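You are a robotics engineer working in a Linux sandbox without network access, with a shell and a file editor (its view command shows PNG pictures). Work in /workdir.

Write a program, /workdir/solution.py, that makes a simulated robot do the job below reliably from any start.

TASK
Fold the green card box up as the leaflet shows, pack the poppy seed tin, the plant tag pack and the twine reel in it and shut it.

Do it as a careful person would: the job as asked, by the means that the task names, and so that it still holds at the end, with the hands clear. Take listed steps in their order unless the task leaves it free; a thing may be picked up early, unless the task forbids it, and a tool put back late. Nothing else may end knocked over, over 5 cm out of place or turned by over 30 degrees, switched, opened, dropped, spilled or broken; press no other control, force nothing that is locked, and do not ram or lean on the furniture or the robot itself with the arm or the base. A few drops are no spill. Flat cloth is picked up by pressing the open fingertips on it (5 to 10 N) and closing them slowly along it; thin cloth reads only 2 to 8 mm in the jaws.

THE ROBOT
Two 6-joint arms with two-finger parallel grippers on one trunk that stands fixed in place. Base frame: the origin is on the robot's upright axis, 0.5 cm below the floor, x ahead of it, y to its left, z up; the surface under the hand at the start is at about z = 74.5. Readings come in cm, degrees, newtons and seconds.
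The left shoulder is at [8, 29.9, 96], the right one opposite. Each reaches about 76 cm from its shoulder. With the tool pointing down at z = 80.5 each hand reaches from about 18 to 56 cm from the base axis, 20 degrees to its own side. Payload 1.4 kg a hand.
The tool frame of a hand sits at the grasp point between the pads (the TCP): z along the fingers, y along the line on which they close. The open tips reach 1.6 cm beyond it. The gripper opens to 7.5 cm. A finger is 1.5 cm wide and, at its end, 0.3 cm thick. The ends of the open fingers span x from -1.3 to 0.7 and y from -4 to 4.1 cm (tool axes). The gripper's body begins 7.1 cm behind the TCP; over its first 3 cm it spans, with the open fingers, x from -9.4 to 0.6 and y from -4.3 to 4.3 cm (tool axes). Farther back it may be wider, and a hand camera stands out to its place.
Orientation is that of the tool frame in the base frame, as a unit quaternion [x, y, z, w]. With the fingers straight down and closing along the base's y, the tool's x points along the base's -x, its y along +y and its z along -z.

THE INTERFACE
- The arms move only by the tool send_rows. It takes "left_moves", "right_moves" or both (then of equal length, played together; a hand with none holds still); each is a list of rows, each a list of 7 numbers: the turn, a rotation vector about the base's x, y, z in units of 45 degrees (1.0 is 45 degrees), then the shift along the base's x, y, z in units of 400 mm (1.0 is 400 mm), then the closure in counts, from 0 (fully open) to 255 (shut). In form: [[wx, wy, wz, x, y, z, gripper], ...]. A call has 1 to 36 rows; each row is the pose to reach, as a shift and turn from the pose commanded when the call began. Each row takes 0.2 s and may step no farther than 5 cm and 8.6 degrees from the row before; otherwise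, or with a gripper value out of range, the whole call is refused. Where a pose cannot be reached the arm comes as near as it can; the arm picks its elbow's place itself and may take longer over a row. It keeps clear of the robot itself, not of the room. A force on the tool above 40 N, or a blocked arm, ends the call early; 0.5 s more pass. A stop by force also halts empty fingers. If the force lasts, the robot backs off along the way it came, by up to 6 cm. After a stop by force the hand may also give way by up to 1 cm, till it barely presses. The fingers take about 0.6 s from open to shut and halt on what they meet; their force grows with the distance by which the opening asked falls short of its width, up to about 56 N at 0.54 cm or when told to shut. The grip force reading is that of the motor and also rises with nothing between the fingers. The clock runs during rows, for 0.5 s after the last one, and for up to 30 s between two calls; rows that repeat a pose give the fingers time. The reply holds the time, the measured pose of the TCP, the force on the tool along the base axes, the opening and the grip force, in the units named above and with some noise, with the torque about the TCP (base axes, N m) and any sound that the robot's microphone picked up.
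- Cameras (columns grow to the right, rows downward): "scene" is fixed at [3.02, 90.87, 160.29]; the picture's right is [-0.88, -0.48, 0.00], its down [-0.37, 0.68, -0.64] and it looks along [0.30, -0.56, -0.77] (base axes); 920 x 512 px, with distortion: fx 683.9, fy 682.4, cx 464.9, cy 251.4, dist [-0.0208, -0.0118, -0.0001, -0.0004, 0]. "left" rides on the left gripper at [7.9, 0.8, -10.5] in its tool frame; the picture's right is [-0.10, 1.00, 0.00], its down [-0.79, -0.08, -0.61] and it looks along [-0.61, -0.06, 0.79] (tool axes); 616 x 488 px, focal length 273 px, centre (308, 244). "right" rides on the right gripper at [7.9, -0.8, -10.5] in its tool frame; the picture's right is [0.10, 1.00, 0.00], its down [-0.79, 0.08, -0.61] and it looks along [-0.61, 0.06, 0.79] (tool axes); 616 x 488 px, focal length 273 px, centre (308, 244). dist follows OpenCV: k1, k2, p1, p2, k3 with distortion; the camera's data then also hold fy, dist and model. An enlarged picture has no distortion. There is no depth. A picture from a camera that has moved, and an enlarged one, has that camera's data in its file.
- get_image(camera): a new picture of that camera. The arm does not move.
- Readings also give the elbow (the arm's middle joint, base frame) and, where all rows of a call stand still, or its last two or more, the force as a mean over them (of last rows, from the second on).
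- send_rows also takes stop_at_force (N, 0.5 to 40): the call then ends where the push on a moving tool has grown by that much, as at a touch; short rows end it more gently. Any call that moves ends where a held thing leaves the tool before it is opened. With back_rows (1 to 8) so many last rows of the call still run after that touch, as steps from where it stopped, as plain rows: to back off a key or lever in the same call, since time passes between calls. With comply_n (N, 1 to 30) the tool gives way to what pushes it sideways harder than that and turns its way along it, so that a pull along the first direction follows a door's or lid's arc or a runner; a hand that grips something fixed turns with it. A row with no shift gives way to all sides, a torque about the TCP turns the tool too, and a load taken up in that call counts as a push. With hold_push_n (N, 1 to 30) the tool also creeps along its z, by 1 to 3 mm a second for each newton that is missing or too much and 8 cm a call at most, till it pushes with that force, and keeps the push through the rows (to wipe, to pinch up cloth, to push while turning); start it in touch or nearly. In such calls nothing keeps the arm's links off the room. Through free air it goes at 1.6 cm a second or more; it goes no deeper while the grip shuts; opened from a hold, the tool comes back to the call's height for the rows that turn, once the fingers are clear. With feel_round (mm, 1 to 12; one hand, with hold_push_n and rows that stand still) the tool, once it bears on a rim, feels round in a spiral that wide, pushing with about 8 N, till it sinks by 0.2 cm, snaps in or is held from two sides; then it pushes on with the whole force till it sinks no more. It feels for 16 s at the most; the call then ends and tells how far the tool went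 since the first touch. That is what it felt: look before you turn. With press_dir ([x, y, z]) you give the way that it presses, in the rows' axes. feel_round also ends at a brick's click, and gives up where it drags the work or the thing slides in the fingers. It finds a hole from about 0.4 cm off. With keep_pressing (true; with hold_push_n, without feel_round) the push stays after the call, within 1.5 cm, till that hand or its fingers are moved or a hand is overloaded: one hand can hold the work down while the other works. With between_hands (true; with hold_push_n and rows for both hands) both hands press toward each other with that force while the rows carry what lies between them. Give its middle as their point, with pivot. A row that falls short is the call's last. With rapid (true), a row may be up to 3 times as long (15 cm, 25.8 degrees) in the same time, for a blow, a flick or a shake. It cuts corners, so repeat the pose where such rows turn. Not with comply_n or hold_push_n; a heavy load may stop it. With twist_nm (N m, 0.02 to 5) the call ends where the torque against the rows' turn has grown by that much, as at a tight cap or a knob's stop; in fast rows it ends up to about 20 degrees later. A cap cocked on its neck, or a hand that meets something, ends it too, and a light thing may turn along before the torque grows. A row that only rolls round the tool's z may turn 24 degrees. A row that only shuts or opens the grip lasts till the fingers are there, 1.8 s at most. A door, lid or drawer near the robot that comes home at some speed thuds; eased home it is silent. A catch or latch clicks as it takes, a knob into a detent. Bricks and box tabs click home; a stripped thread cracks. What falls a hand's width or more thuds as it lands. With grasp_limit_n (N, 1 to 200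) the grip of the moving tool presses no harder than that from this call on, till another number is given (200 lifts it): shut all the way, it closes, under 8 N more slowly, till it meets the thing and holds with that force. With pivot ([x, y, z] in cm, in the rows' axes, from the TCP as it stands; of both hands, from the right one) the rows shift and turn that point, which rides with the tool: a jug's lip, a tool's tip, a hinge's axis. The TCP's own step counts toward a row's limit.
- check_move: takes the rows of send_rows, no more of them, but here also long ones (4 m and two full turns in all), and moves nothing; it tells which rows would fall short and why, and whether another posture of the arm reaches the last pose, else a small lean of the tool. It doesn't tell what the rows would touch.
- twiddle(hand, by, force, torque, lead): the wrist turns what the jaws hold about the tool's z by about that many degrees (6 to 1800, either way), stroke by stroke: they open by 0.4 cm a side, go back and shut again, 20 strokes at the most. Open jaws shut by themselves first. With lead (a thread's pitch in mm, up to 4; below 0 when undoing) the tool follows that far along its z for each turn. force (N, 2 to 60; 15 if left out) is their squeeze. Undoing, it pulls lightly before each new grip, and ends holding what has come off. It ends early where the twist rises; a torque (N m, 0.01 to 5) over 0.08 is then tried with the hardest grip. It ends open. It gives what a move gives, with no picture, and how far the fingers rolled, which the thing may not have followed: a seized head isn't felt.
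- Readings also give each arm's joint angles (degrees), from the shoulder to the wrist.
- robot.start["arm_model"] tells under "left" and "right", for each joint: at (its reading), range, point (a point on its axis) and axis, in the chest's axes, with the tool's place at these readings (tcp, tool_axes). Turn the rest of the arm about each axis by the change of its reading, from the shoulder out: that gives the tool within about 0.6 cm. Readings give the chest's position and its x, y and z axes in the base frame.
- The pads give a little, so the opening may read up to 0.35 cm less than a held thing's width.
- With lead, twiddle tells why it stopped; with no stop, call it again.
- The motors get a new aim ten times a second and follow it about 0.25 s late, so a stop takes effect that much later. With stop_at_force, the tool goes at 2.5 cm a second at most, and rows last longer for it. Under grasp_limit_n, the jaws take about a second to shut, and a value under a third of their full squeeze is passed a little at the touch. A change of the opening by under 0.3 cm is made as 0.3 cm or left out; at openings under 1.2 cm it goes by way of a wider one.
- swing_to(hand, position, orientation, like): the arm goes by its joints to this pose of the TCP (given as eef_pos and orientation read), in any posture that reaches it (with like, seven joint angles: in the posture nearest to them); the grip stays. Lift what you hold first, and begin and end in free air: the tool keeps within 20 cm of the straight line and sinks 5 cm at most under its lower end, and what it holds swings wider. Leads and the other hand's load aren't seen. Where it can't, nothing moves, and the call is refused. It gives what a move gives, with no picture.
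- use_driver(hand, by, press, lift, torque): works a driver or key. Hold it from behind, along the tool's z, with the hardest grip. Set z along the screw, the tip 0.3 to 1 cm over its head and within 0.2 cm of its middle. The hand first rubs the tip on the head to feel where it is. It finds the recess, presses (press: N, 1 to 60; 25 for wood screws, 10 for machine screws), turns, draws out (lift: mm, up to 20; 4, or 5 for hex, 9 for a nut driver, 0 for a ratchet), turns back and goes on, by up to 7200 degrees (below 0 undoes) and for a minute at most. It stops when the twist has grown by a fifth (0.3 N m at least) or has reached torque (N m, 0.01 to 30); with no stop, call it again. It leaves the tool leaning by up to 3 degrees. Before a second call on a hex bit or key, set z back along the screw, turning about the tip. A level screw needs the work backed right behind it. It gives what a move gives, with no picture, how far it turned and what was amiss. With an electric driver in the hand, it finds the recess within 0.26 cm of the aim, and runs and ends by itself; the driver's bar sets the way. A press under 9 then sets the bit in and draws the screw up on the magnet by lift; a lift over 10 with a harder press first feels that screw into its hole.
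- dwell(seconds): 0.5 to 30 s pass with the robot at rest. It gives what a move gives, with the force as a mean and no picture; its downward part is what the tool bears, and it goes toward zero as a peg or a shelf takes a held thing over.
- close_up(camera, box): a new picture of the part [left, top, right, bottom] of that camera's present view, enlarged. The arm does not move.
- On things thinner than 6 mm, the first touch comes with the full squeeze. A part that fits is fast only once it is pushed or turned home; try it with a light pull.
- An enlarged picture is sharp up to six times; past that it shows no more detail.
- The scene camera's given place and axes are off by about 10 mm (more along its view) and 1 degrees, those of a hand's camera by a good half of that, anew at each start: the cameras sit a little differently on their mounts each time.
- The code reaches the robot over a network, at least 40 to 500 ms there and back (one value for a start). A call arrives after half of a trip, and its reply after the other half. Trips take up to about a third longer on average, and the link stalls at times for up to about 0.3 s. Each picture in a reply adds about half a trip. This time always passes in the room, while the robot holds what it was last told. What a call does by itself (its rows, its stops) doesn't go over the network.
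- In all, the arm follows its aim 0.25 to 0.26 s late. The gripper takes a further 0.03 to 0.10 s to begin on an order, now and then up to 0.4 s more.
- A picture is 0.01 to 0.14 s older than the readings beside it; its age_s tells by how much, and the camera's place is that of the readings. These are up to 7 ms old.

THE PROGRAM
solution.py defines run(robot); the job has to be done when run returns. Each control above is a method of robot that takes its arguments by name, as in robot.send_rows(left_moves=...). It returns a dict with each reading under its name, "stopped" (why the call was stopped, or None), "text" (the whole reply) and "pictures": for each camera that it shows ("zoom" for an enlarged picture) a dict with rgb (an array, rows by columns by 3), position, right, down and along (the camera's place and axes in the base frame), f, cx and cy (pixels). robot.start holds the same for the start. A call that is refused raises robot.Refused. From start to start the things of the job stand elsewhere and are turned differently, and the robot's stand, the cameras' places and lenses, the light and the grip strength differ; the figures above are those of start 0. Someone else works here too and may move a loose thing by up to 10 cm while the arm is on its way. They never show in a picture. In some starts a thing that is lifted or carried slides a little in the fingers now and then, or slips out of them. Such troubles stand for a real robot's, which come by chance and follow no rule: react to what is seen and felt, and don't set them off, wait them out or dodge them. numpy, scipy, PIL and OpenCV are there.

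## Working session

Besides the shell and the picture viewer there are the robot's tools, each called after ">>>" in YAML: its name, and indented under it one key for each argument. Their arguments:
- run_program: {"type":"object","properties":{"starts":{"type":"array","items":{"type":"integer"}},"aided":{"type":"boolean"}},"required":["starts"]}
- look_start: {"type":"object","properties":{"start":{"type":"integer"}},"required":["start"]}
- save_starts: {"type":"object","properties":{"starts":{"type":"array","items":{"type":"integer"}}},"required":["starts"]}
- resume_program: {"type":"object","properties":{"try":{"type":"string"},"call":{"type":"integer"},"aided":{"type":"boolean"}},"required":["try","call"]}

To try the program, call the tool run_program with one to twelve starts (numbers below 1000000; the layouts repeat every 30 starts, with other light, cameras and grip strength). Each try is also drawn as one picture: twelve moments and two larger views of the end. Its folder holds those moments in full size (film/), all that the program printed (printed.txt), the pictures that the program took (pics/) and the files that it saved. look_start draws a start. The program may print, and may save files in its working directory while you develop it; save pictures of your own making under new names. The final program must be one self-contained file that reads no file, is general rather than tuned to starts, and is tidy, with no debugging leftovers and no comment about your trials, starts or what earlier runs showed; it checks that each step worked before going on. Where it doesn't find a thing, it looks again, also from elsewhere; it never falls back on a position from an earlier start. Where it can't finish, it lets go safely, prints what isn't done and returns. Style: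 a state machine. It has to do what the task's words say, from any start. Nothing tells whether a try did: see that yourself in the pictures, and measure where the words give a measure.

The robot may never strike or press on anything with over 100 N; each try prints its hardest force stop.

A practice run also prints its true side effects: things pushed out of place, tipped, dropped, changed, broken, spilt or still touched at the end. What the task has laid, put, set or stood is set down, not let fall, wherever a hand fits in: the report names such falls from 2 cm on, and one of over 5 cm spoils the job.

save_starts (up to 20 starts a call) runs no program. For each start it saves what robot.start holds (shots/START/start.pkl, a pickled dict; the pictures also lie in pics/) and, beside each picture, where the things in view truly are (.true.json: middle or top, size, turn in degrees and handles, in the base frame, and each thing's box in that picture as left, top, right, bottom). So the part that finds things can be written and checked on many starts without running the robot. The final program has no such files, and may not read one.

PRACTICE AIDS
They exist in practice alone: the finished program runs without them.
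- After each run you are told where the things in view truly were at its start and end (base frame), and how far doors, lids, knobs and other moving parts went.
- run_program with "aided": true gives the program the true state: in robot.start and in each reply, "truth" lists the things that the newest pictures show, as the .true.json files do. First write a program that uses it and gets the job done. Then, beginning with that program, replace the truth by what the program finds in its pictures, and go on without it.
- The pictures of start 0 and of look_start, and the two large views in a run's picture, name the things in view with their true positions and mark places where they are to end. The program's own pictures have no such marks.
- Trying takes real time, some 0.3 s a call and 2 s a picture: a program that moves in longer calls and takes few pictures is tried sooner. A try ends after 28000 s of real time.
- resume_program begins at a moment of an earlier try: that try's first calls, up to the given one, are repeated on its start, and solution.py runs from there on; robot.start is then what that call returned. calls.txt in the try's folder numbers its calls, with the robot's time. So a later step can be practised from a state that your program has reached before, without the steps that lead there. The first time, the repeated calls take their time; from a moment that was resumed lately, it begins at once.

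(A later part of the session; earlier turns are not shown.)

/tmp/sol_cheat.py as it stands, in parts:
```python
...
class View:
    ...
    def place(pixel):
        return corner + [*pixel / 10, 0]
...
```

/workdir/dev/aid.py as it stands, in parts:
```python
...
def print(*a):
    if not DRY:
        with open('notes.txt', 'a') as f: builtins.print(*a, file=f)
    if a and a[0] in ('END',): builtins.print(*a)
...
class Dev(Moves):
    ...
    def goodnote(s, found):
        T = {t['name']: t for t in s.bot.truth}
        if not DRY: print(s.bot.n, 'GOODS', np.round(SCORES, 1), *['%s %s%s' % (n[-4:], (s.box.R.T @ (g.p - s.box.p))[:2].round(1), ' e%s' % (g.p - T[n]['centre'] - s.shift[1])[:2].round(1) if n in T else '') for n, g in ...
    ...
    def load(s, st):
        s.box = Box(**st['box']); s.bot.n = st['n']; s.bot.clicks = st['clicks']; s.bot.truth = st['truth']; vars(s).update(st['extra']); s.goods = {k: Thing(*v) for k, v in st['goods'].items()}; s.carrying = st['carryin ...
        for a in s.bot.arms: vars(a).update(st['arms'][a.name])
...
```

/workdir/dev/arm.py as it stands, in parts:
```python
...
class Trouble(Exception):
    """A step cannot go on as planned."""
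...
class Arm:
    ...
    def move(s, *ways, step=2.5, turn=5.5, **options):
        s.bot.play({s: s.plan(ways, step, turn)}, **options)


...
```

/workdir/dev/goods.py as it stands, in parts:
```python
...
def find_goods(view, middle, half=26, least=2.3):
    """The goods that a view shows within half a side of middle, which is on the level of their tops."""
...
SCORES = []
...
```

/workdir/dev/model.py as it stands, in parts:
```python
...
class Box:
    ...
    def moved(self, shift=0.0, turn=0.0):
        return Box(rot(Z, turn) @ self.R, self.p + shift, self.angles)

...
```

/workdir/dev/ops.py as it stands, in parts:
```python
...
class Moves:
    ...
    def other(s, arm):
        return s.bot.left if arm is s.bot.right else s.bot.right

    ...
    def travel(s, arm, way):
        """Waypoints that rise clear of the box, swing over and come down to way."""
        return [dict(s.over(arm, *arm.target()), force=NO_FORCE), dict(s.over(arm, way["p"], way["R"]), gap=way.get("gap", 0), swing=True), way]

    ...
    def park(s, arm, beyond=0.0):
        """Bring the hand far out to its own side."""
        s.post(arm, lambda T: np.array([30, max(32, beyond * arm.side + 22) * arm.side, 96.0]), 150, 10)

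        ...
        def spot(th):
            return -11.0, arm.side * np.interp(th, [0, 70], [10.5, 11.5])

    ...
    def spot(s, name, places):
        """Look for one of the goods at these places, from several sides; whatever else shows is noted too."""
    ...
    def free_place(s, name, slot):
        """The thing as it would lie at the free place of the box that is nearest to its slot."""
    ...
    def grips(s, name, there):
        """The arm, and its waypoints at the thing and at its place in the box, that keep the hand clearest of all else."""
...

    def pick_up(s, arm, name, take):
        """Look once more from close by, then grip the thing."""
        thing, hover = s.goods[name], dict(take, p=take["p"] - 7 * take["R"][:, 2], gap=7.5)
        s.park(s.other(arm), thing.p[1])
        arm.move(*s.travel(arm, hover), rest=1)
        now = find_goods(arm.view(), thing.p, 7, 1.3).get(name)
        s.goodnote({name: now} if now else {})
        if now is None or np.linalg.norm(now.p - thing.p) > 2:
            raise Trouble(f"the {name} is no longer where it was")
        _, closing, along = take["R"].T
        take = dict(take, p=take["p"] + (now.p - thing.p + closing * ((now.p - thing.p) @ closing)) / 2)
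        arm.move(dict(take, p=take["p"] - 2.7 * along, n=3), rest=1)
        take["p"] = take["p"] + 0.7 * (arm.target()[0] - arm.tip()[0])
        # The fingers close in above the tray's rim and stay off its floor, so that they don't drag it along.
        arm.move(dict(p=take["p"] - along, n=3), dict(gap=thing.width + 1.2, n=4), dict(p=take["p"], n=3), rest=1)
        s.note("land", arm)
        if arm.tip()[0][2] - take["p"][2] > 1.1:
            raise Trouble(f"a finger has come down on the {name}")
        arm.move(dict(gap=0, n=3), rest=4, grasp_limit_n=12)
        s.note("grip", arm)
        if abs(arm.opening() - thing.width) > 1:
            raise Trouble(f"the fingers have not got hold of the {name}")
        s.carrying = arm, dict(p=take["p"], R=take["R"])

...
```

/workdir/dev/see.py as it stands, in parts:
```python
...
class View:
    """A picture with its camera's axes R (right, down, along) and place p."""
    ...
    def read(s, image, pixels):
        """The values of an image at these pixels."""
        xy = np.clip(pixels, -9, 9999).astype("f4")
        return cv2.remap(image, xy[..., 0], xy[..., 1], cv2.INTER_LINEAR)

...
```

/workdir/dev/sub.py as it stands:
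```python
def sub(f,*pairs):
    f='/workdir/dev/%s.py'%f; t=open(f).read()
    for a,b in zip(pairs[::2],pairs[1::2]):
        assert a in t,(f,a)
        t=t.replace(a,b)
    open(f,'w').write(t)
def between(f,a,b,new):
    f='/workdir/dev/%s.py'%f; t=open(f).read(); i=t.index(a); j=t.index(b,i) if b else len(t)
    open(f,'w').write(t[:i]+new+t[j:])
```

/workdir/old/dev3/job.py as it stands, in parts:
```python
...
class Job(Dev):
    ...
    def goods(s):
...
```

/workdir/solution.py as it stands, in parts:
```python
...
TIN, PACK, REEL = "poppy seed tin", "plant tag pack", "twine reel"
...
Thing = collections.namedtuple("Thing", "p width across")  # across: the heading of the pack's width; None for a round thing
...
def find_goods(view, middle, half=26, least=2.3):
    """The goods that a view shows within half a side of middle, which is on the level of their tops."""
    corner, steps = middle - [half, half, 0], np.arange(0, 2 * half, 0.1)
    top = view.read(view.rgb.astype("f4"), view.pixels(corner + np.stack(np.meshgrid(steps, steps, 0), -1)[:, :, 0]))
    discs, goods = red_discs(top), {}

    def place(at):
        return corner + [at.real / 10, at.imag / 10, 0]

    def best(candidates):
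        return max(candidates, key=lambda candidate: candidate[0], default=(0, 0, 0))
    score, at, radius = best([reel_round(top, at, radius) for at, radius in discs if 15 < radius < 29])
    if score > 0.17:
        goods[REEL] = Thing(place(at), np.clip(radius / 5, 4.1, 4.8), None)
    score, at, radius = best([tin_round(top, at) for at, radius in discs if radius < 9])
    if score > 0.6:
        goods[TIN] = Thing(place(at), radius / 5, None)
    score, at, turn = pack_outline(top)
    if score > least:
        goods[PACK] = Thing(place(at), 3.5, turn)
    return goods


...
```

```bash
cd /workdir; cat > /tmp/t115.py <<'E'
__name__='x'
exec(open('dev/vt.py').read()); exec(open('dev/goods.py').read()); __name__='__main__'
import json
D='runs/100_start115/pics/'
for n in ['609_left','640_right','641_right','646_left','651_left','673_right','676_right','682_left','687_left','717_left','723_left']:
    j=json.load(open(D+n+'.json')); j['rgb']=cv2.imread(D+n+'.png')[...,::-1]
    if n=='609_left': print({k:v for k,v in j.items() if k!='rgb'})
    j.setdefault('f',j.get('focal')); 
    v=View(j)
    for z in (76.5,):
      for half,least in ((22,0),(7,0)):
        g=find_goods(v,np.array([34.2,-4.7,z]),half,least)
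        print(n,half,np.round(SCORES,2),{k[-4:]:(t.p[:2].round(1).tolist(),t.across) for k,t in g.items()})
E
OMP_NUM_THREADS=1 python3 /tmp/t115.py
```

```text
{'position': [22.81, 5.03, 92.46], 'right': [0.9897, 0.142, 0.0165], 'down': [0.0836, -0.6689, 0.7386], 'along': [0.1159, -0.7296, -0.6739], 'f': 272.7, 'cx': 308.0, 'cy': 244.0, 'age_s': 0.051}
609_left 22 [1.33 1.04 2.84] {'reel': ([42.4, -5.7], None), ' tin': ([25.5, -7.1], None), 'pack': ([33.7, -6.0], 10)}
609_left 7 [0.   0.   2.83] {'pack': ([33.7, -6.0], 10)}
640_right 22 [1.19 0.   1.96] {'reel': ([42.4, -5.0], None), 'pack': ([34.4, -6.7], 15)}
640_right 7 [0.   0.   1.96] {'pack': ([34.4, -6.9], 15)}
641_right 22 [1.19 0.   2.31] {'reel': ([42.4, -5.0], None), 'pack': ([34.4, -6.7], 15)}
641_right 7 [0.   0.   2.31] {'pack': ([34.4, -6.7], 15)}
646_left 22 [1.09 0.   2.98] {'reel': ([42.5, -5.8], None), 'pack': ([34.5, -5.8], 10)}
646_left 7 [0.   0.   2.98] {'pack': ([34.5, -5.8], 10)}
651_left 22 [1.33 0.   3.17] {'reel': ([42.2, -5.2], None), 'pack': ([34.0, -5.5], 10)}
651_left 7 [0.   0.   3.17] {'pack': ([34.0, -5.5], 10)}
673_right 22 [1.2  0.   2.02] {'reel': ([42.9, -4.9], None), 'pack': ([35.0, -6.7], 15)}
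673_right 7 [0.   0.   2.03] {'pack': ([35.0, -6.7], 15)}
676_right 22 [1.2  0.   2.12] {'reel': ([42.3, -5.0], None), 'pack': ([34.4, -6.9], 15)}
676_right 7 [0.   0.   2.13] {'pack': ([34.4, -6.9], 15)}
682_left 22 [1.09 0.   3.11] {'reel': ([42.5, -5.8], None), 'pack': ([34.3, -5.9], 10)}
682_left 7 [0.   0.   3.11] {'pack': ([34.3, -5.9], 10)}
687_left 22 [1.33 0.   3.09] {'reel': ([42.3, -5.2], None), 'pack': ([34.0, -5.5], 10)}
687_left 7 [0.   0.   3.09] {'pack': ([34.0, -5.5], 10)}
717_left 22 [1.08 0.   3.15] {'reel': ([42.5, -5.8], None), 'pack': ([34.2, -5.7], 10)}
717_left 7 [0.   0.   3.15] {'pack': ([34.2, -5.7], 10)}
723_left 22 [1.33 0.   3.23] {'reel': ([42.2, -5.2], None), 'pack': ([34.0, -5.5], 10)}
723_left 7 [0.   0.   3.23] {'pack': ([34.0, -5.5], 10)}
```

```bash
cd /workdir; cat > /tmp/t115.py <<'E'
__name__='x'
exec(open('dev/vt.py').read()); exec(open('dev/goods.py').read()); __name__='__main__'
import json
D='runs/100_start115/pics/'
for n in ['646_left','682_left']:
    j=json.load(open(D+n+'.json')); j['rgb']=cv2.imread(D+n+'.png')[...,::-1]
    v=View(j)
    for y in (11,12,13,14,15,16,17):
        g=find_goods(v,np.array([35,y,76.5]),22,2.3)
        print(n,y,np.round(SCORES,2),{k[-4:]:(t.p[:2].round(1).tolist(),t.across) for k,t in g.items()})
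E
OMP_NUM_THREADS=1 python3 /tmp/t115.py; grep -n "find_goods" dev/*.py; sed -n 1,110p dev/job.py
```

```text
646_left 11 [1.09 1.2  3.12] {'reel': ([42.5, -5.8], None), ' tin': ([38.0, 19.9], None), 'pack': ([34.5, -6.3], 10)}
646_left 12 [1.09 1.2  3.27] {'reel': ([42.5, -5.8], None), ' tin': ([38.0, 19.9], None), 'pack': ([34.3, -5.7], 10)}
646_left 13 [1.09 1.2  3.09] {'reel': ([42.5, -5.8], None), ' tin': ([38.0, 19.9], None), 'pack': ([34.0, -5.3], 5)}
646_left 14 [1.09 1.2  3.  ] {'reel': ([42.5, -5.8], None), ' tin': ([38.0, 19.9], None), 'pack': ([34.0, -3.9], 5)}
646_left 15 [1.09 1.2  3.12] {'reel': ([42.5, -5.8], None), ' tin': ([38.0, 19.9], None), 'pack': ([33.8, -3.3], 5)}
646_left 16 [0.19 1.2  2.81] {'reel': ([42.5, -6.0], None), ' tin': ([38.0, 19.9], None), 'pack': ([33.6, -2.1], 5)}
646_left 17 [0.3  1.2  2.54] {'reel': ([42.1, -5.0], None), ' tin': ([38.0, 19.9], None), 'pack': ([33.4, -1.5], 10)}
682_left 11 [1.09 1.21 3.15] {'reel': ([42.5, -5.8], None), ' tin': ([37.9, 19.9], None), 'pack': ([34.4, -5.7], 10)}
682_left 12 [1.09 1.21 3.23] {'reel': ([42.5, -5.8], None), ' tin': ([37.9, 19.9], None), 'pack': ([34.3, -5.7], 10)}
682_left 13 [1.09 1.21 3.09] {'reel': ([42.5, -5.8], None), ' tin': ([37.9, 19.9], None), 'pack': ([34.2, -5.4], 10)}
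682_left 14 [1.09 1.21 3.07] {'reel': ([42.5, -5.8], None), ' tin': ([37.9, 19.9], None), 'pack': ([34.0, -4.1], 5)}
682_left 15 [1.09 1.21 3.16] {'reel': ([42.5, -5.8], None), ' tin': ([37.9, 19.9], None), 'pack': ([33.8, -3.3], 5)}
682_left 16 [0.28 1.21 2.89] {'reel': ([42.4, -5.6], None), ' tin': ([37.9, 19.9], None), 'pack': ([33.8, -2.1], 5)}
682_left 17 [0.3  1.21 2.68] {'reel': ([42.2, -5.0], None), ' tin': ([37.9, 19.9], None), 'pack': ([33.6, -1.3], 5)}
dev/dryall.py:30:    global find_goods
dev/dryall.py:33:    find_goods=lambda *a:{n:JOB[0].goods.get(n,W[n]) for n in W}
dev/goods.py:79:def find_goods(view, middle, half=26, least=2.3):
dev/gt.py:1:"""gt.py [globs]: offline test of find_goods"""
dev/gt.py:24:    d=R@[0,-.4,1]; g=find_goods(v,p+d*(z+GOODS_TOP-p[2])/d[2],22); s=''; bad=set()
dev/ops.py:426:                found = find_goods(arm.view(), np.r_[place[:2], s.box.p[2] + GOODS_TOP], 22, least)
dev/ops.py:479:        now = find_goods(arm.view(), thing.p, 7, 1.3).get(name)
# ---------------------------------------------------------------- the job

SLOTS = {TIN: (2.6, 4.4), PACK: (-2.3, 0.0), REEL: (2.6, -4.2)}
MOST_VISITS = collections.defaultdict(lambda: 7, place_blank=16, recover=14)
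LID_SHAPES = [{"back": 28, "lid": 1}, {"back": 49, "lid": 42}, {"back": 88, "lid": 80}, {"back": 88, "lid": 93}]


class Job(Dev):
    """The states of the job. Each returns the state to go on with: the next one only once its step is seen to be done."""

    def __init__(s, bot):
        super().__init__(bot)
        s.tray, s.tray_y, s.interrupted, s.presses = None, None, None, 0
        s.folded = False

    def reached(s, panel, angle):
        """Whether a crease stands at this angle; from now on each look measures it afresh."""
        s.shapes = [{panel: 2}, {panel: 45}]
        return s.box.angles[panel] > angle

    def keep_at(s, x, y, slack=3.0):
        """Keep the box square to the robot, x ahead of it and y to the left of the goods."""
        s.slide(s.left, (x, s.tray_y + y), 0, slack)

    # getting ready

    def find_blank(s):
        views = [View(s.bot.picture(camera)) for camera in ("scene", "left", "right")]
        s.box = search_box(views, Box(np.eye(3), TABLE_HEIGHT * Z))
        s.look(s.left)
        return s.find_tray

    def find_tray(s):
        """The goods lie in a row on the tray; the work keeps to the left of that row."""
        s.goods = {}
        for name in (REEL, TIN):
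            if name not in s.goods:
                s.spot(name, [s.box.p - 27 * Y if s.tray is None else s.tray, s.box.p - 33 * Y])
        reel, tin = s.goods[REEL].p, s.goods[TIN].p
        s.tray = (reel + tin) / 2
        s.tray_y = s.tray[1] + min(0.76 * abs(reel[1] - tin[1]), 1.6)
        s.traynote()
        return s.place_blank

    def place_blank(s):
        """Slide the blank to where both hands reach it, square to the robot."""
        turn, place = -azimuth(s.box.R[:, 0]), np.array([36.5, s.tray_y + 23.8])
        if abs(turn) > 35:
            place = np.array([38, s.tray_y + 25])
        off = np.linalg.norm(place - s.box.p[:2])
        if s.calibrated and off < 1.6 and abs(turn) < 4 and s.box.p[1] > place[1] - 0.8:
            return s.right_side
        if not s.calibrated and off < 2.5 and abs(turn) < 8:
            return s.calibrate
        if math.hypot(*(s.box.p - shoulder("right"))[:2]) > 67 and off > 2:
            s.aside(s.right)
            s.drag([s.left], place, 0)
        else:
            s.drag([s.left, s.right], place, np.clip(turn, -40, 40))
        s.aside(s.right)
        s.look(s.left)
        return s.place_blank

    def calibrate(s):
        """Look at the blank from several sides to learn each arm's errors."""
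        sightings = {arm: [] for arm in s.bot.arms}

        def sight(arm, near):
            _, (view,), fitting, sought = fit_box([arm.view()], s.box, (0.001,) * 4, None, (3, 2), (40, 30, 20, 12, 8, 5, 3, 3, 3))
            if fitting > max(30, 0.3 * sought):
                sightings[arm].append((arm.q(), view, 14 * Z if near else view.R.T @ (s.box.p - view.p)))
        for arm in s.bot.arms:
            s.aim(arm, s.box.p)
            sight(arm, False)
            for (u, v, z), posture in CALIBRATION_POSES:
                p, inward = s.box.at(u, v * arm.side, z), heading(homeward(arm.name, s.box.p)) / 4
                way, = s.within_reach(arm, lambda extra: [dict(p=p + inward * extra, R=s.T(arm, *posture, extra))], 46)
                arm.move(*s.travel(arm, dict(way, gap=7.5)), rest=1)
                sight(arm, True)
            s.aside(arm)
            sight(arm, False)
        if min(map(len, sightings.values())) < 4:
            return s.find_blank
        s.box, misfit = calibrate(sightings, s.box)
        s.calibrated = misfit < 4
        s.calnote(misfit)
        s.look(s.left)
        return s.find_tray

    # folding, in the leaflet's order

    def raise_side(s, arm):
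        """Prise a side's edge off the table and fold the side up."""
        panel = sided("side", arm.side)
        for _ in range(3):
            if s.box.angles[panel] < 8:
                s.prise_side(arm)
        if s.box.angles[panel] >= 8:
            s.fold_side(arm)

    def right_side(s):
        if s.reached("side-", 70):
            return s.left_side
        if np.linalg.norm(s.box.p[:2] - [36.5, s.tray_y + 23.8]) > 3.5 or abs(azimuth(s.box.R[:, 0])) > 10:
            return s.place_blank
        s.hold(s.left, 1.5, 3, (160, 26, 97), 24, (0, -5))
        s.raise_side(s.right)
        return s.right_side

    def left_side(s):
```

```bash
cd /workdir; cp -r dev old/dev_ctx13; sed -n 20,112p dev/ops.py; sed -n 110,290p dev/job.py; cat dev/main.py
```

```text
class Moves:
    """Ways of the hands about the box."""

    def __init__(s, bot):
        s.bot, s.left, s.right = bot, bot.left, bot.right
        s.box, s.goods = Box(np.eye(3), TABLE_HEIGHT * Z), {}
        s.shapes = []  # other crease angles that the box may have just now
        s.holder, s.carrying, s.calibrated = None, None, False

    def other(s, arm):
        return s.bot.left if arm is s.bot.right else s.bot.right

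    def lid_turn(s):
        """How far the lid has come round from lying open: 180 degrees when it is shut."""
        return s.box.angles["back"] + s.box.angles["lid"]

    def leaning(s, arm, extra):
        """A lean of the hand toward its shoulder."""
        return rot(heading(homeward(arm.name, s.box.p) + 90), extra)

    def T(s, arm, yaw, lean=0.0, toward=0.0, extra=0.0):
        """A hand posture in the box's frame, mirrored for the right arm."""
        return s.leaning(arm, extra) @ s.box.R @ tool(yaw * arm.side, lean, toward * arm.side)

    def within_reach(s, arm, make, most=35):
        """The waypoints make(extra) for the least extra lean that brings them all within reach."""
        for extra in range(0, most, 4):
            ways = make(extra)
            if min(arm.margin(w["p"], w["R"]) for w in ways) > 6:
                return ways
        raise OutOfReach(f"the {arm.name} hand cannot reach {np.round(ways[0]['p'])}")

    def above(s, p, height):
        """The point p, raised to at least this height over the table."""
        return np.array([p[0], p[1], max(p[2], s.box.p[2] + height)])

    def over(s, arm, p, R):
        """The pose above p that is clear of the box, leaning and then drawn toward the shoulder as far as reach asks."""
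        height = max(9.0, 2 + max(s.box.on(name, *corner)[2] for name in PANELS for corner in PANELS[name][3]) - s.box.p[2])
        home = homeward(arm.name, p)
        ways = [dict(p=s.above(p, height) + heading(home) * max(0, lean - 20) / 2, R=rot(heading(home + 90), min(lean, 20)) @ R) for lean in range(0, 37, 2)]
        return next((way for way in ways if arm.margin(way["p"], way["R"]) > 4), ways[0])

    def travel(s, arm, way):
        """Waypoints that rise clear of the box, swing over and come down to way."""
        return [dict(s.over(arm, *arm.target()), force=NO_FORCE), dict(s.over(arm, way["p"], way["R"]), gap=way.get("gap", 0), swing=True), way]

    def post(s, arm, place, facing, lean):
        """Bring the open hand to place(T), leaning to the side that its camera is on."""
        def make(extra):
            T = s.leaning(arm, extra) @ tool(facing * arm.side, lean, facing * arm.side)
            return [dict(p=place(T), R=T, gap=7.5)]
        way, = s.within_reach(arm, make)
        s.let_go(arm)
        if np.linalg.norm(way["p"] - arm.target()[0]) > 2:
            arm.move(*s.travel(arm, way), rest=1, step=3.5, turn=7)
        arm.settle()

    def aim(s, arm, target, facing=125, lean=22, distance=42):
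        """Bring the hand to where its camera looks past the fingers at target."""
        distance = min(distance, 9 + math.hypot(*(target - shoulder(arm.name))[:2]))
        s.post(arm, lambda T: target + T @ (TIP - CAM_P[arm.name] - distance * SIGHT), facing, lean)

    def aside(s, arm):
        """Bring the hand out of the way, to where its camera still sees the box."""
        s.post(arm, lambda T: np.maximum(s.box.p + [-4, 23 * arm.side, 18], [31, -50, 0]), 130, 30)

    def park(s, arm, beyond=0.0):
        """Bring the hand far out to its own side."""
        s.post(arm, lambda T: np.array([30, max(32, beyond * arm.side + 22) * arm.side, 96.0]), 150, 10)

    def look(s, arm):
        """Bring the model of the box up to date with the cameras of the free hands; from elsewhere if it doesn't show."""
        before = s.box
        for facing in (125, 100, 150):
            s.aim(arm, s.box.p, facing)
            if not s.holder:
                s.aside(s.other(arm))
            views = [free.view() for free in (arm, s.other(arm)) if free is not s.holder]
            if s.see(views, HELD if s.holder else FREE if s.calibrated else UNKNOWN, s.shapes):
                if s.holder and np.linalg.norm(s.box.p - before.p) > 2.5:
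                    raise Trouble("the box has moved under the holding hand")
                return
            s.box = search_box([View(s.bot.picture("scene")), *views], s.box)
        raise Trouble("the box is not to be seen")

    def see(s, views, pose, shapes):
        """Fit the model of the box to the views; tells whether it shows in them."""
        box, share = locate_box(views, s.box, pose, (0.3, 0.15) if s.calibrated else (3, 0.7), shapes)
        if share > 0.45:
            s.box = box
    def left_side(s):
        if s.reached("side+", 70):
            return s.left_front_ear
        s.keep_at(36.5, 23.8, 3.5)
        s.hold(s.right, 1.5, 2.5, (170, 32, 96), 24, (0, 5))
        s.raise_side(s.left)
        return s.left_side

    def left_front_ear(s):
        if s.reached("fear+", 55):
            return s.right_front_ear
        s.keep_at(44, 20.5, 1)
        s.hold(s.right, 1.5, 2.5, (170, 32, 96), 24, (0, 5))
        s.fold_front_ear(s.left)
        return s.left_front_ear

    def right_front_ear(s):
        if s.reached("fear-", 55):
            return s.front_crease
        s.keep_at(44, 20.5)
        s.hold(s.left, 2.0, 4.0, (168, 24, 82), 27, (-7, 0))
        s.fold_front_ear(s.right)
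        return s.right_front_ear

    def front_crease(s):
        if s.reached("front", 15):
            return s.front_wall
        s.keep_at(44, 20.5)
        s.tilt_front(s.left)
        return s.front_crease

    def front_wall(s):
        """Roll the front wall over the ears; it is locked once both tabs have clicked or it stays after a second press."""
        s.shapes = [{"front": 52, "top": 52, "inner": 60}, {"front": 45, "top": 10, "inner": 5}]
        if s.box.angles["front"] < 68:
            s.keep_at(44, 20.5)
            s.hold(s.left, 4.5, 8.3, (173, 7, 263), 22, (-3, 0), 7.5)
            s.bot.clicks, s.presses = 0, 0
            s.roll_front(s.right)
        elif s.bot.clicks >= 2 or s.presses >= 2:
            s.box = s.box.but(dict.fromkeys(("front", "top", "inner", "fear+", "fear-"), 90))
            return s.left_back_ear
        else:
            s.hold(s.left, 3.5, 5.5, (173, 20, 90), 12)
        s.lock_front(s.right)
        s.presses += 1
        s.right.move(dict(p=s.box.at(-4, -12, 8)))
        s.aside(s.right)
        s.look(s.left)
        return s.front_wall

    def left_back_ear(s):
        if s.reached("bear+", 78):
            return s.right_back_ear
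        s.keep_at(35, 21, 1)
        s.hold(s.right, -2.5, 4, (180, 28, 90), 10)
        s.fold_back_ear(s.left)
        return s.left_back_ear

    def right_back_ear(s):
        if s.reached("bear-", 78):
            return s.back_wall
        s.keep_at(35, 21)
        s.hold(s.left, -2.5, 4, (180, 28, 90), 10)
        s.fold_back_ear(s.right)
        return s.right_back_ear

    def back_wall(s):
        if s.reached("back", 25):
            return s.left_wing
        s.keep_at(35, 21)
        s.tilt_back(s.left)
        return s.back_wall

    def left_wing(s):
        if s.reached("wing+", 80):
            return s.right_wing
        s.slide(s.left, (31.5, max(9, s.tray_y + 20)), 16)
        s.fold_flap(s.left, "wing+", (19.8, 11.2), -1, 157, 12, -50, 3 * Y)
        return s.left_wing

    def right_wing(s):
        if s.reached("wing-", 80):
            return s.lid_flap
        s.slide(s.left, (32.5, max(16, s.tray_y + 21)), -42)
        s.fold_flap(s.left, "wing-", (19.8, -11.2), 1, 157, -10, 0)
        return s.right_wing

    def lid_flap(s):
        if s.reached("tuck", 55):
            s.folded = True
            return s.pack_tin
        s.slide(s.left, (32.5, max(16, s.tray_y + 21)), -44)
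        s.fold_flap(s.right, "tuck", (25.5, -4.5), 1, 130, -24, 8, sink=8)
        return s.lid_flap

    # packing

    def packed(s, name):
        """Whether one of the goods is seen to lie in the box; if not, it is put there."""
        s.shapes = []
        s.slide(s.left, (35, max(10, s.tray_y + 19.5)), 0, 3)
        known = [s.goods[name].p] if name in s.goods else []
        if s.leeway(s.spot(name, known + [s.tray, s.box.p, s.box.at(0, -13), s.box.at(-10, 0)])) > 0:
            return True
        there = s.free_place(name, SLOTS[name])
        arm, take, put = s.grips(name, there)
        s.pick_up(arm, name, take)
        s.put_down(arm, name, put)
        s.goods[name] = there
        s.aside(s.right)
        s.look(s.left)
        return False

    def pack_tin(s):
        return s.pack_tags if s.packed(TIN) else s.pack_tin

    def pack_tags(s):
        return s.pack_reel if s.packed(PACK) else s.pack_tags

    def pack_reel(s):
        return s.check_goods if s.packed(REEL) else s.pack_reel

    def check_goods(s):
        """The latest look into the box must show nothing pushed into the lid's way."""
        return s.shut_lid if all(s.leeway(thing) > 0 for thing in s.goods.values()) else s.pack_tin

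    # shutting

    def shut_lid(s):
        """Bring the lid over, unless it is seen to be down."""
        s.shapes = LID_SHAPES
        if s.lid_turn() > 160:
            return s.finish if s.lid_turn() > 175 else s.press_home
        s.slide(s.left, (38, max(11.5, s.tray_y + 20)), 0, 1.5)
        s.aside(s.left)
        s.hold_front_wall(s.right)
        s.bring_lid_over(s.left)
        return s.tuck_flap

    def tuck_flap(s):
        s.tuck_in(s.left)
        s.leave_front_wall(s.right)
        s.free_flap(s.left)
        return s.press_home

    def press_home(s):
        s.press_lid(s.left)
        s.aside(s.right)
        s.look(s.left)
        return s.shut_lid

    # troubles and the end

    def recover(s):
        """Get the hands free and see how things stand, then take the interrupted step up again."""
        s.release()
        if s.interrupted != "find_blank":
            for arm in sorted(s.bot.arms, key=lambda arm: (arm.tip()[0] - s.box.p)[1] * arm.side):
                s.aside(arm)
            s.look(s.left)
        return s.shut_lid if s.interrupted in ("tuck_flap", "press_home") else getattr(s, s.interrupted)

    def finish(s):
        s.park(s.left)
        s.park(s.right)

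    def give_up(s):
        """Let go, draw the hands away and tell what is left to do."""
        for step in (s.release, s.finish):
            with contextlib.suppress(Trouble):
                step()
        done = {"fold up the box": s.folded,
                **{f"pack the {name}": s.folded and name in s.goods and s.leeway(s.goods[name]) > -1 for name in SLOTS},
                "shut the box": s.folded and s.lid_turn() > 175}
        print("Not done:", ", ".join(step for step in done if not done[step]) or "draw the hands away")

def run(robot):
    job = Job(Bot(robot))
    state, visits = job.find_blank, collections.Counter()
    while state and visits[state] < MOST_VISITS[state.__name__]:
        visits[state] += 1
        try:
            state = state()
        except (Trouble, ValueError, IndexError) as trouble:
            print(f"{state.__name__}: {trouble}")
            if state != job.recover:
                job.interrupted = state.__name__
            state = job.recover
    if state:
        job.give_up()
```

```bash
cd /workdir; cat > /tmp/e.py <<'E'
from sub import *
sub('goods','''def find_goods(view, middle, half=26, least=2.3):
    """The goods that a view shows within half a side of middle, which is on the level of their tops."""
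''','''def find_goods(view, middle, reach, least=2.3):
    """The goods that a view shows within reach of middle, which is on the level of their tops."""
    half = reach + 5.5  # a thing that the top view's border cuts would be misplaced
''','''        goods[PACK] = Thing(place(at), 3.5, turn)
    return goods
''','''        goods[PACK] = Thing(place(at), 3.5, turn)
    return {name: thing for name, thing in goods.items() if np.abs(thing.p - middle).max() < reach}
''')
sub('ops','GOODS_TOP], 22, least)','GOODS_TOP], 20, least)')
between('ops','    def pick_up(s, arm, name, take):','        arm.move(dict(take, p=take["p"] - 2.7 * along','''    def approach(s, name):
        """Bring a hand over one of the goods and look from close by, following the thing if it has moved.

        Returns the arm and its waypoints at the thing and in the box."""
        for _ in range(3):
            thing = s.goods[name]
            arm, take, put = s.grips(name, s.free_place(name))
            s.park(s.other(arm), thing.p[1])
            arm.move(*s.travel(arm, dict(take, p=take["p"] - 7 * take["R"][:, 2], gap=7.5)), rest=1)
            view = arm.view()
            now = find_goods(view, thing.p, 2, 1.3).get(name) or find_goods(view, thing.p, 12).get(name)
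            s.goodnote({name: now} if now else {})
            if now is None:
                now = s.spot(name, [thing.p])
            if np.linalg.norm(now.p - thing.p) < 2:
                shift, closing = now.p - thing.p, take["R"][:, 1]
                return arm, dict(take, p=take["p"] + (shift + closing * (shift @ closing)) / 2), put
            s.goods[name] = now
        raise Trouble(f"the {name} does not stay where it was seen")

    def pick_up(s, arm, name, take):
        """Grip one of the goods."""
        thing, along = s.goods[name], take["R"][:, 2]
''')
E
cd dev; cat sub.py; PYTHONPATH=. python3 /tmp/e.py; sed -n '/def approach/,/def put_down/p' ops.py; grep -n "SLOTS\|free_place" *.py; cat aid.py | sed -n 1,123p | cut -c1-170 | grep -n "pick_up\|put_down\|spot\|goodnote"
```

```text
def sub(f,*pairs):
    f='/workdir/dev/%s.py'%f; t=open(f).read()
    for a,b in zip(pairs[::2],pairs[1::2]):
        assert a in t,(f,a)
        t=t.replace(a,b)
    open(f,'w').write(t)
def between(f,a,b,new):
    f='/workdir/dev/%s.py'%f; t=open(f).read(); i=t.index(a); j=t.index(b,i) if b else len(t)
    open(f,'w').write(t[:i]+new+t[j:])
    def approach(s, name):
        """Bring a hand over one of the goods and look from close by, following the thing if it has moved.

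        Returns the arm and its waypoints at the thing and in the box."""
        for _ in range(3):
            thing = s.goods[name]
            arm, take, put = s.grips(name, s.free_place(name))
            s.park(s.other(arm), thing.p[1])
            arm.move(*s.travel(arm, dict(take, p=take["p"] - 7 * take["R"][:, 2], gap=7.5)), rest=1)
            view = arm.view()
            now = find_goods(view, thing.p, 2, 1.3).get(name) or find_goods(view, thing.p, 12).get(name)
            s.goodnote({name: now} if now else {})
            if now is None:
                now = s.spot(name, [thing.p])
            if np.linalg.norm(now.p - thing.p) < 2:
                shift, closing = now.p - thing.p, take["R"][:, 1]
                return arm, dict(take, p=take["p"] + (shift + closing * (shift @ closing)) / 2), put
            s.goods[name] = now
        raise Trouble(f"the {name} does not stay where it was seen")

    def pick_up(s, arm, name, take):
        """Grip one of the goods."""
        thing, along = s.goods[name], take["R"][:, 2]
        arm.move(dict(take, p=take["p"] - 2.7 * along, n=3), rest=1)
        take["p"] = take["p"] + 0.7 * (arm.target()[0] - arm.tip()[0])
        # The fingers close in above the tray's rim and stay off its floor, so that they don't drag it along.
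        arm.move(dict(p=take["p"] - along, n=3), dict(gap=thing.width + 1.2, n=4), dict(p=take["p"], n=3), rest=1)
        s.note("land", arm)
        if arm.tip()[0][2] - take["p"][2] > 1.1:
            raise Trouble(f"a finger has come down on the {name}")
        arm.move(dict(gap=0, n=3), rest=4, grasp_limit_n=12)
        s.note("grip", arm)
        if abs(arm.opening() - thing.width) > 1:
            raise Trouble(f"the fingers have not got hold of the {name}")
        s.carrying = arm, dict(p=take["p"], R=take["R"])

    def put_down(s, arm, name, put):
aid.py:72:            SEEN['slip' + name] = 1; t = SLIP[list(SLOTS).index(name)]; p = arm.target()[0]; u, v, _ = s.box.R.T @ (p - s.box.p)
aid.py:90:        P = np.array([s.true_thing(n)[0][:2] for n in SLOTS]); return np.polyval(np.polyfit(*P.T, 1), P[:, 0].mean() + np.array([-13, 13])).max()
dryall.py:31:    W={n:Thing(np.r_[t['centre'][:2],ZT+.15+GOODS_TOP],min(t['size'][:2]),t['yaw']+90 if n==PACK else None) for n,t in L['T'].items() if n in SLOTS}
job.py:3:SLOTS = {TIN: (2.6, 4.4), PACK: (-2.3, 0.0), REEL: (2.6, -4.2)}
job.py:215:        there = s.free_place(name, SLOTS[name])
job.py:283:                **{f"pack the {name}": s.folded and name in s.goods and s.leeway(s.goods[name]) > -1 for name in SLOTS},
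ops.py:438:    def free_place(s, name, slot):
ops.py:480:            arm, take, put = s.grips(name, s.free_place(name))
70:    def put_down(s, arm, name, put):
77:        Moves.put_down(s, arm, name, put)
78:    def goodnote(s, found):
```

```bash
cd /workdir; cat > /tmp/e.py <<'E'
from sub import *
between('ops','    def approach(s, name):','    def pick_up(s, arm','''    def approach(s, name, there):
        """Bring a hand over one of the goods and look from close by, following the thing if it has moved.

        Returns the arm and its waypoints at the thing and at its place in the box."""
        confirmed = None  # the thing, if a look from elsewhere finds it where the close one did not
        for _ in range(4):
            thing = s.goods[name]
            arm, take, put = s.grips(name, there)
            _, closing, along = take["R"].T
            s.park(s.other(arm), thing.p[1])
            arm.move(*s.travel(arm, dict(take, p=take["p"] - 7 * along, gap=7.5)), rest=1)
            view = arm.view()
            now = find_goods(view, thing.p, 2, 1.3).get(name) or find_goods(view, thing.p, 12).get(name) or confirmed
            s.goodnote({name: now} if now else {})
            if now is None:
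                now = s.spot(name, [thing.p])
                confirmed = now if np.linalg.norm(now.p - thing.p) < 1 else None
            elif np.linalg.norm(now.p - thing.p) < 2:
                shift = now.p - thing.p
                return arm, dict(take, p=take["p"] + (shift + closing * (shift @ closing)) / 2), put
            s.goods[name] = now
        raise Trouble(f"the {name} does not stay where it was seen")

''')
sub('job','''        arm, take, put = s.grips(name, there)
''','''        arm, take, put = s.approach(name, there)
''')
E
cd dev; PYTHONPATH=. python3 /tmp/e.py; cd ..; python3 fin.py; cat fin.py | head -120
```

```text
1739 lines; undefined set() set() unused {'run', '_'}
0 ugly 0 long
"""fin.py: builds the final solution.py"""
import re,io,tokenize,ast,builtins,sys
LIMIT=130
HEAD='''"""Fold the green card box up as its leaflet shows, pack the three goods in it and shut it.

The hands' cameras keep a hinged model of the box up to date, and all ways are planned on that model.
The class Job, at the end, holds the states. Lengths are in cm, angles in degrees, forces in newtons.
"""
'''
src=HEAD+'\n\n'.join(open('dev/%s.py'%n).read().strip('\n')+'\n' for n in 'base kin model see goods arm cal ops job main'.split())
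src=re.sub(r'^ *(s\.(good|grip|tray|cal)?note\(|SCORES|s\.bot\.planned\().*\n','',src,flags=re.M)
for a,b in (('    def planned(s, arm, row, way):\n        pass\n\n',''),('Job(Dev)','Job(Moves)'),('@ grip, box=box, **more','@ grip, **more')):
    assert a in src,a; src=src.replace(a,b)
L=src.split('\n')
for t in reversed(list(tokenize.generate_tokens(io.StringIO(src).readline))):
    if t.type==tokenize.NAME and t.string=='s': r,c=t.start; L[r-1]=L[r-1][:c]+'self'+L[r-1][c+1:]
src='\n'.join(L); before=ast.dump(ast.parse(src))
# join continuation lines, then wrap anew
toks=list(tokenize.generate_tokens(io.StringIO(src).readline)); spans=[]; start=None
for t in toks:
    if t.type==tokenize.NEWLINE: spans.append((start,t.start[0])); start=None
    elif start is None and t.type not in(tokenize.NL,tokenize.COMMENT,tokenize.INDENT,tokenize.DEDENT): start=t.start[0]
def wrap(line):
    ind=len(line)-len(line.lstrip()); text=line.strip()
    T=[t for t in tokenize.generate_tokens(io.StringIO(text+'\n').readline) if t.string.strip()]
    cands=[]; stack=[]; inf=0
    for i,t in enumerate(T):
        if stack and not inf and text[t.start[1]-1]==' ' and t.type!=tokenize.COMMENT:
            prev=T[i-1].string; kind=None; ctx=text[stack[-1]:t.start[1]]
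            if prev==',' and not re.search(r'(for|lambda) [\w ,()]*$',re.sub(r' in .*',':',ctx)): kind=1
            if t.string=='for': kind=0
            if t.string in('if','else','or'): kind=2
            if t.string in('and','|','&'): kind=3
            if t.string in'+-' and prev not in',:' and text[t.end[1]]==' ': kind=5
            if kind is not None: cands.append((t.start[1],tuple(stack),kind+6*len(stack)**1.5))
        inf+=(t.type==tokenize.FSTRING_START)-(t.type==tokenize.FSTRING_END)
        if t.type==tokenize.OP and t.string in'([{': stack.append(t.start[1])
        if t.type==tokenize.OP and t.string in')]}': stack.pop()
    def go(segs,cost):
        pos,col=segs[-1]
        if col+len(text)-pos<=LIMIT: return cost+(8 if len(text)-pos<14 else 0),segs
        best=(1e9,segs)
        if len(segs)<5:
            for c,st,k in cands:
                if c>pos and col+c-pos-1<=LIMIT:
                    p0,c0=[s for s in segs if s[0]<=st[-1]][-1]; best=min(best,go(segs+[(c,c0+st[-1]-p0+1)],cost+k+10+(LIMIT-col-c+pos)*.02+(8 if c-pos<10 else 0)))
        return best
    cost,segs=go([(0,ind)],0)
    if cost>1e8: return [line],cost
    return [' '*col+text[p:q].rstrip() for (p,col),(q,_) in zip(segs,segs[1:]+[(None,0)])],cost/(len(segs)-1 or 1)
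ugly=[]
for a,b in spans[::-1]:
    if '"""' in L[a-1] or L[a-1].endswith('{') or any('  # ' in l for l in L[a-1:b]): continue
    line=' '.join([L[a-1]]+[l.strip() for l in L[a:b]]); L[a-1:b],cost=wrap(line)
    if 32<cost<1e8: ugly.append('\n'.join(wrap(line)[0]))
src='\n'.join(L); tree=ast.parse(src); assert ast.dump(tree)==before
open('solution.py','w').write(src)
defined={n.id for n in ast.walk(tree) if isinstance(n,ast.Name) and isinstance(n.ctx,ast.Store)}|{n.name for n in ast.walk(tree) if isinstance(n,(ast.FunctionDef,ast.ClassDef,ast.ExceptHandler))}|{n.arg for n in ast.walk(tree) if isinstance(n,ast.arg)}|{n.asname or n.name for n in ast.walk(tree) if isinstance(n,ast.alias)}
used={n.id for n in ast.walk(tree) if isinstance(n,ast.Name) and isinstance(n.ctx,ast.Load)}; attrs={n.attr for n in ast.walk(tree) if isinstance(n,ast.Attribute) and isinstance(n.ctx,ast.Load)}
own={n.attr for n in ast.walk(tree) if isinstance(n,ast.Attribute) and isinstance(n.value,ast.Name) and n.value.id=='self'}; stored={n.attr for n in ast.walk(tree) if isinstance(n,ast.Attribute) and isinstance(n.ctx,ast.Store)}
print(len(L),'lines; undefined',used-defined-set(dir(builtins)),own-stored-defined,'unused',(defined|stored)-used-attrs)
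if len(sys.argv)>1:
    print(*ugly[::-1],sep='\n'); print('LONG'); print(*[l for l in L if len(l)>LIMIT],sep='\n')
else: print(len(ugly),'ugly',sum(len(l)>LIMIT for l in L),'long')
```

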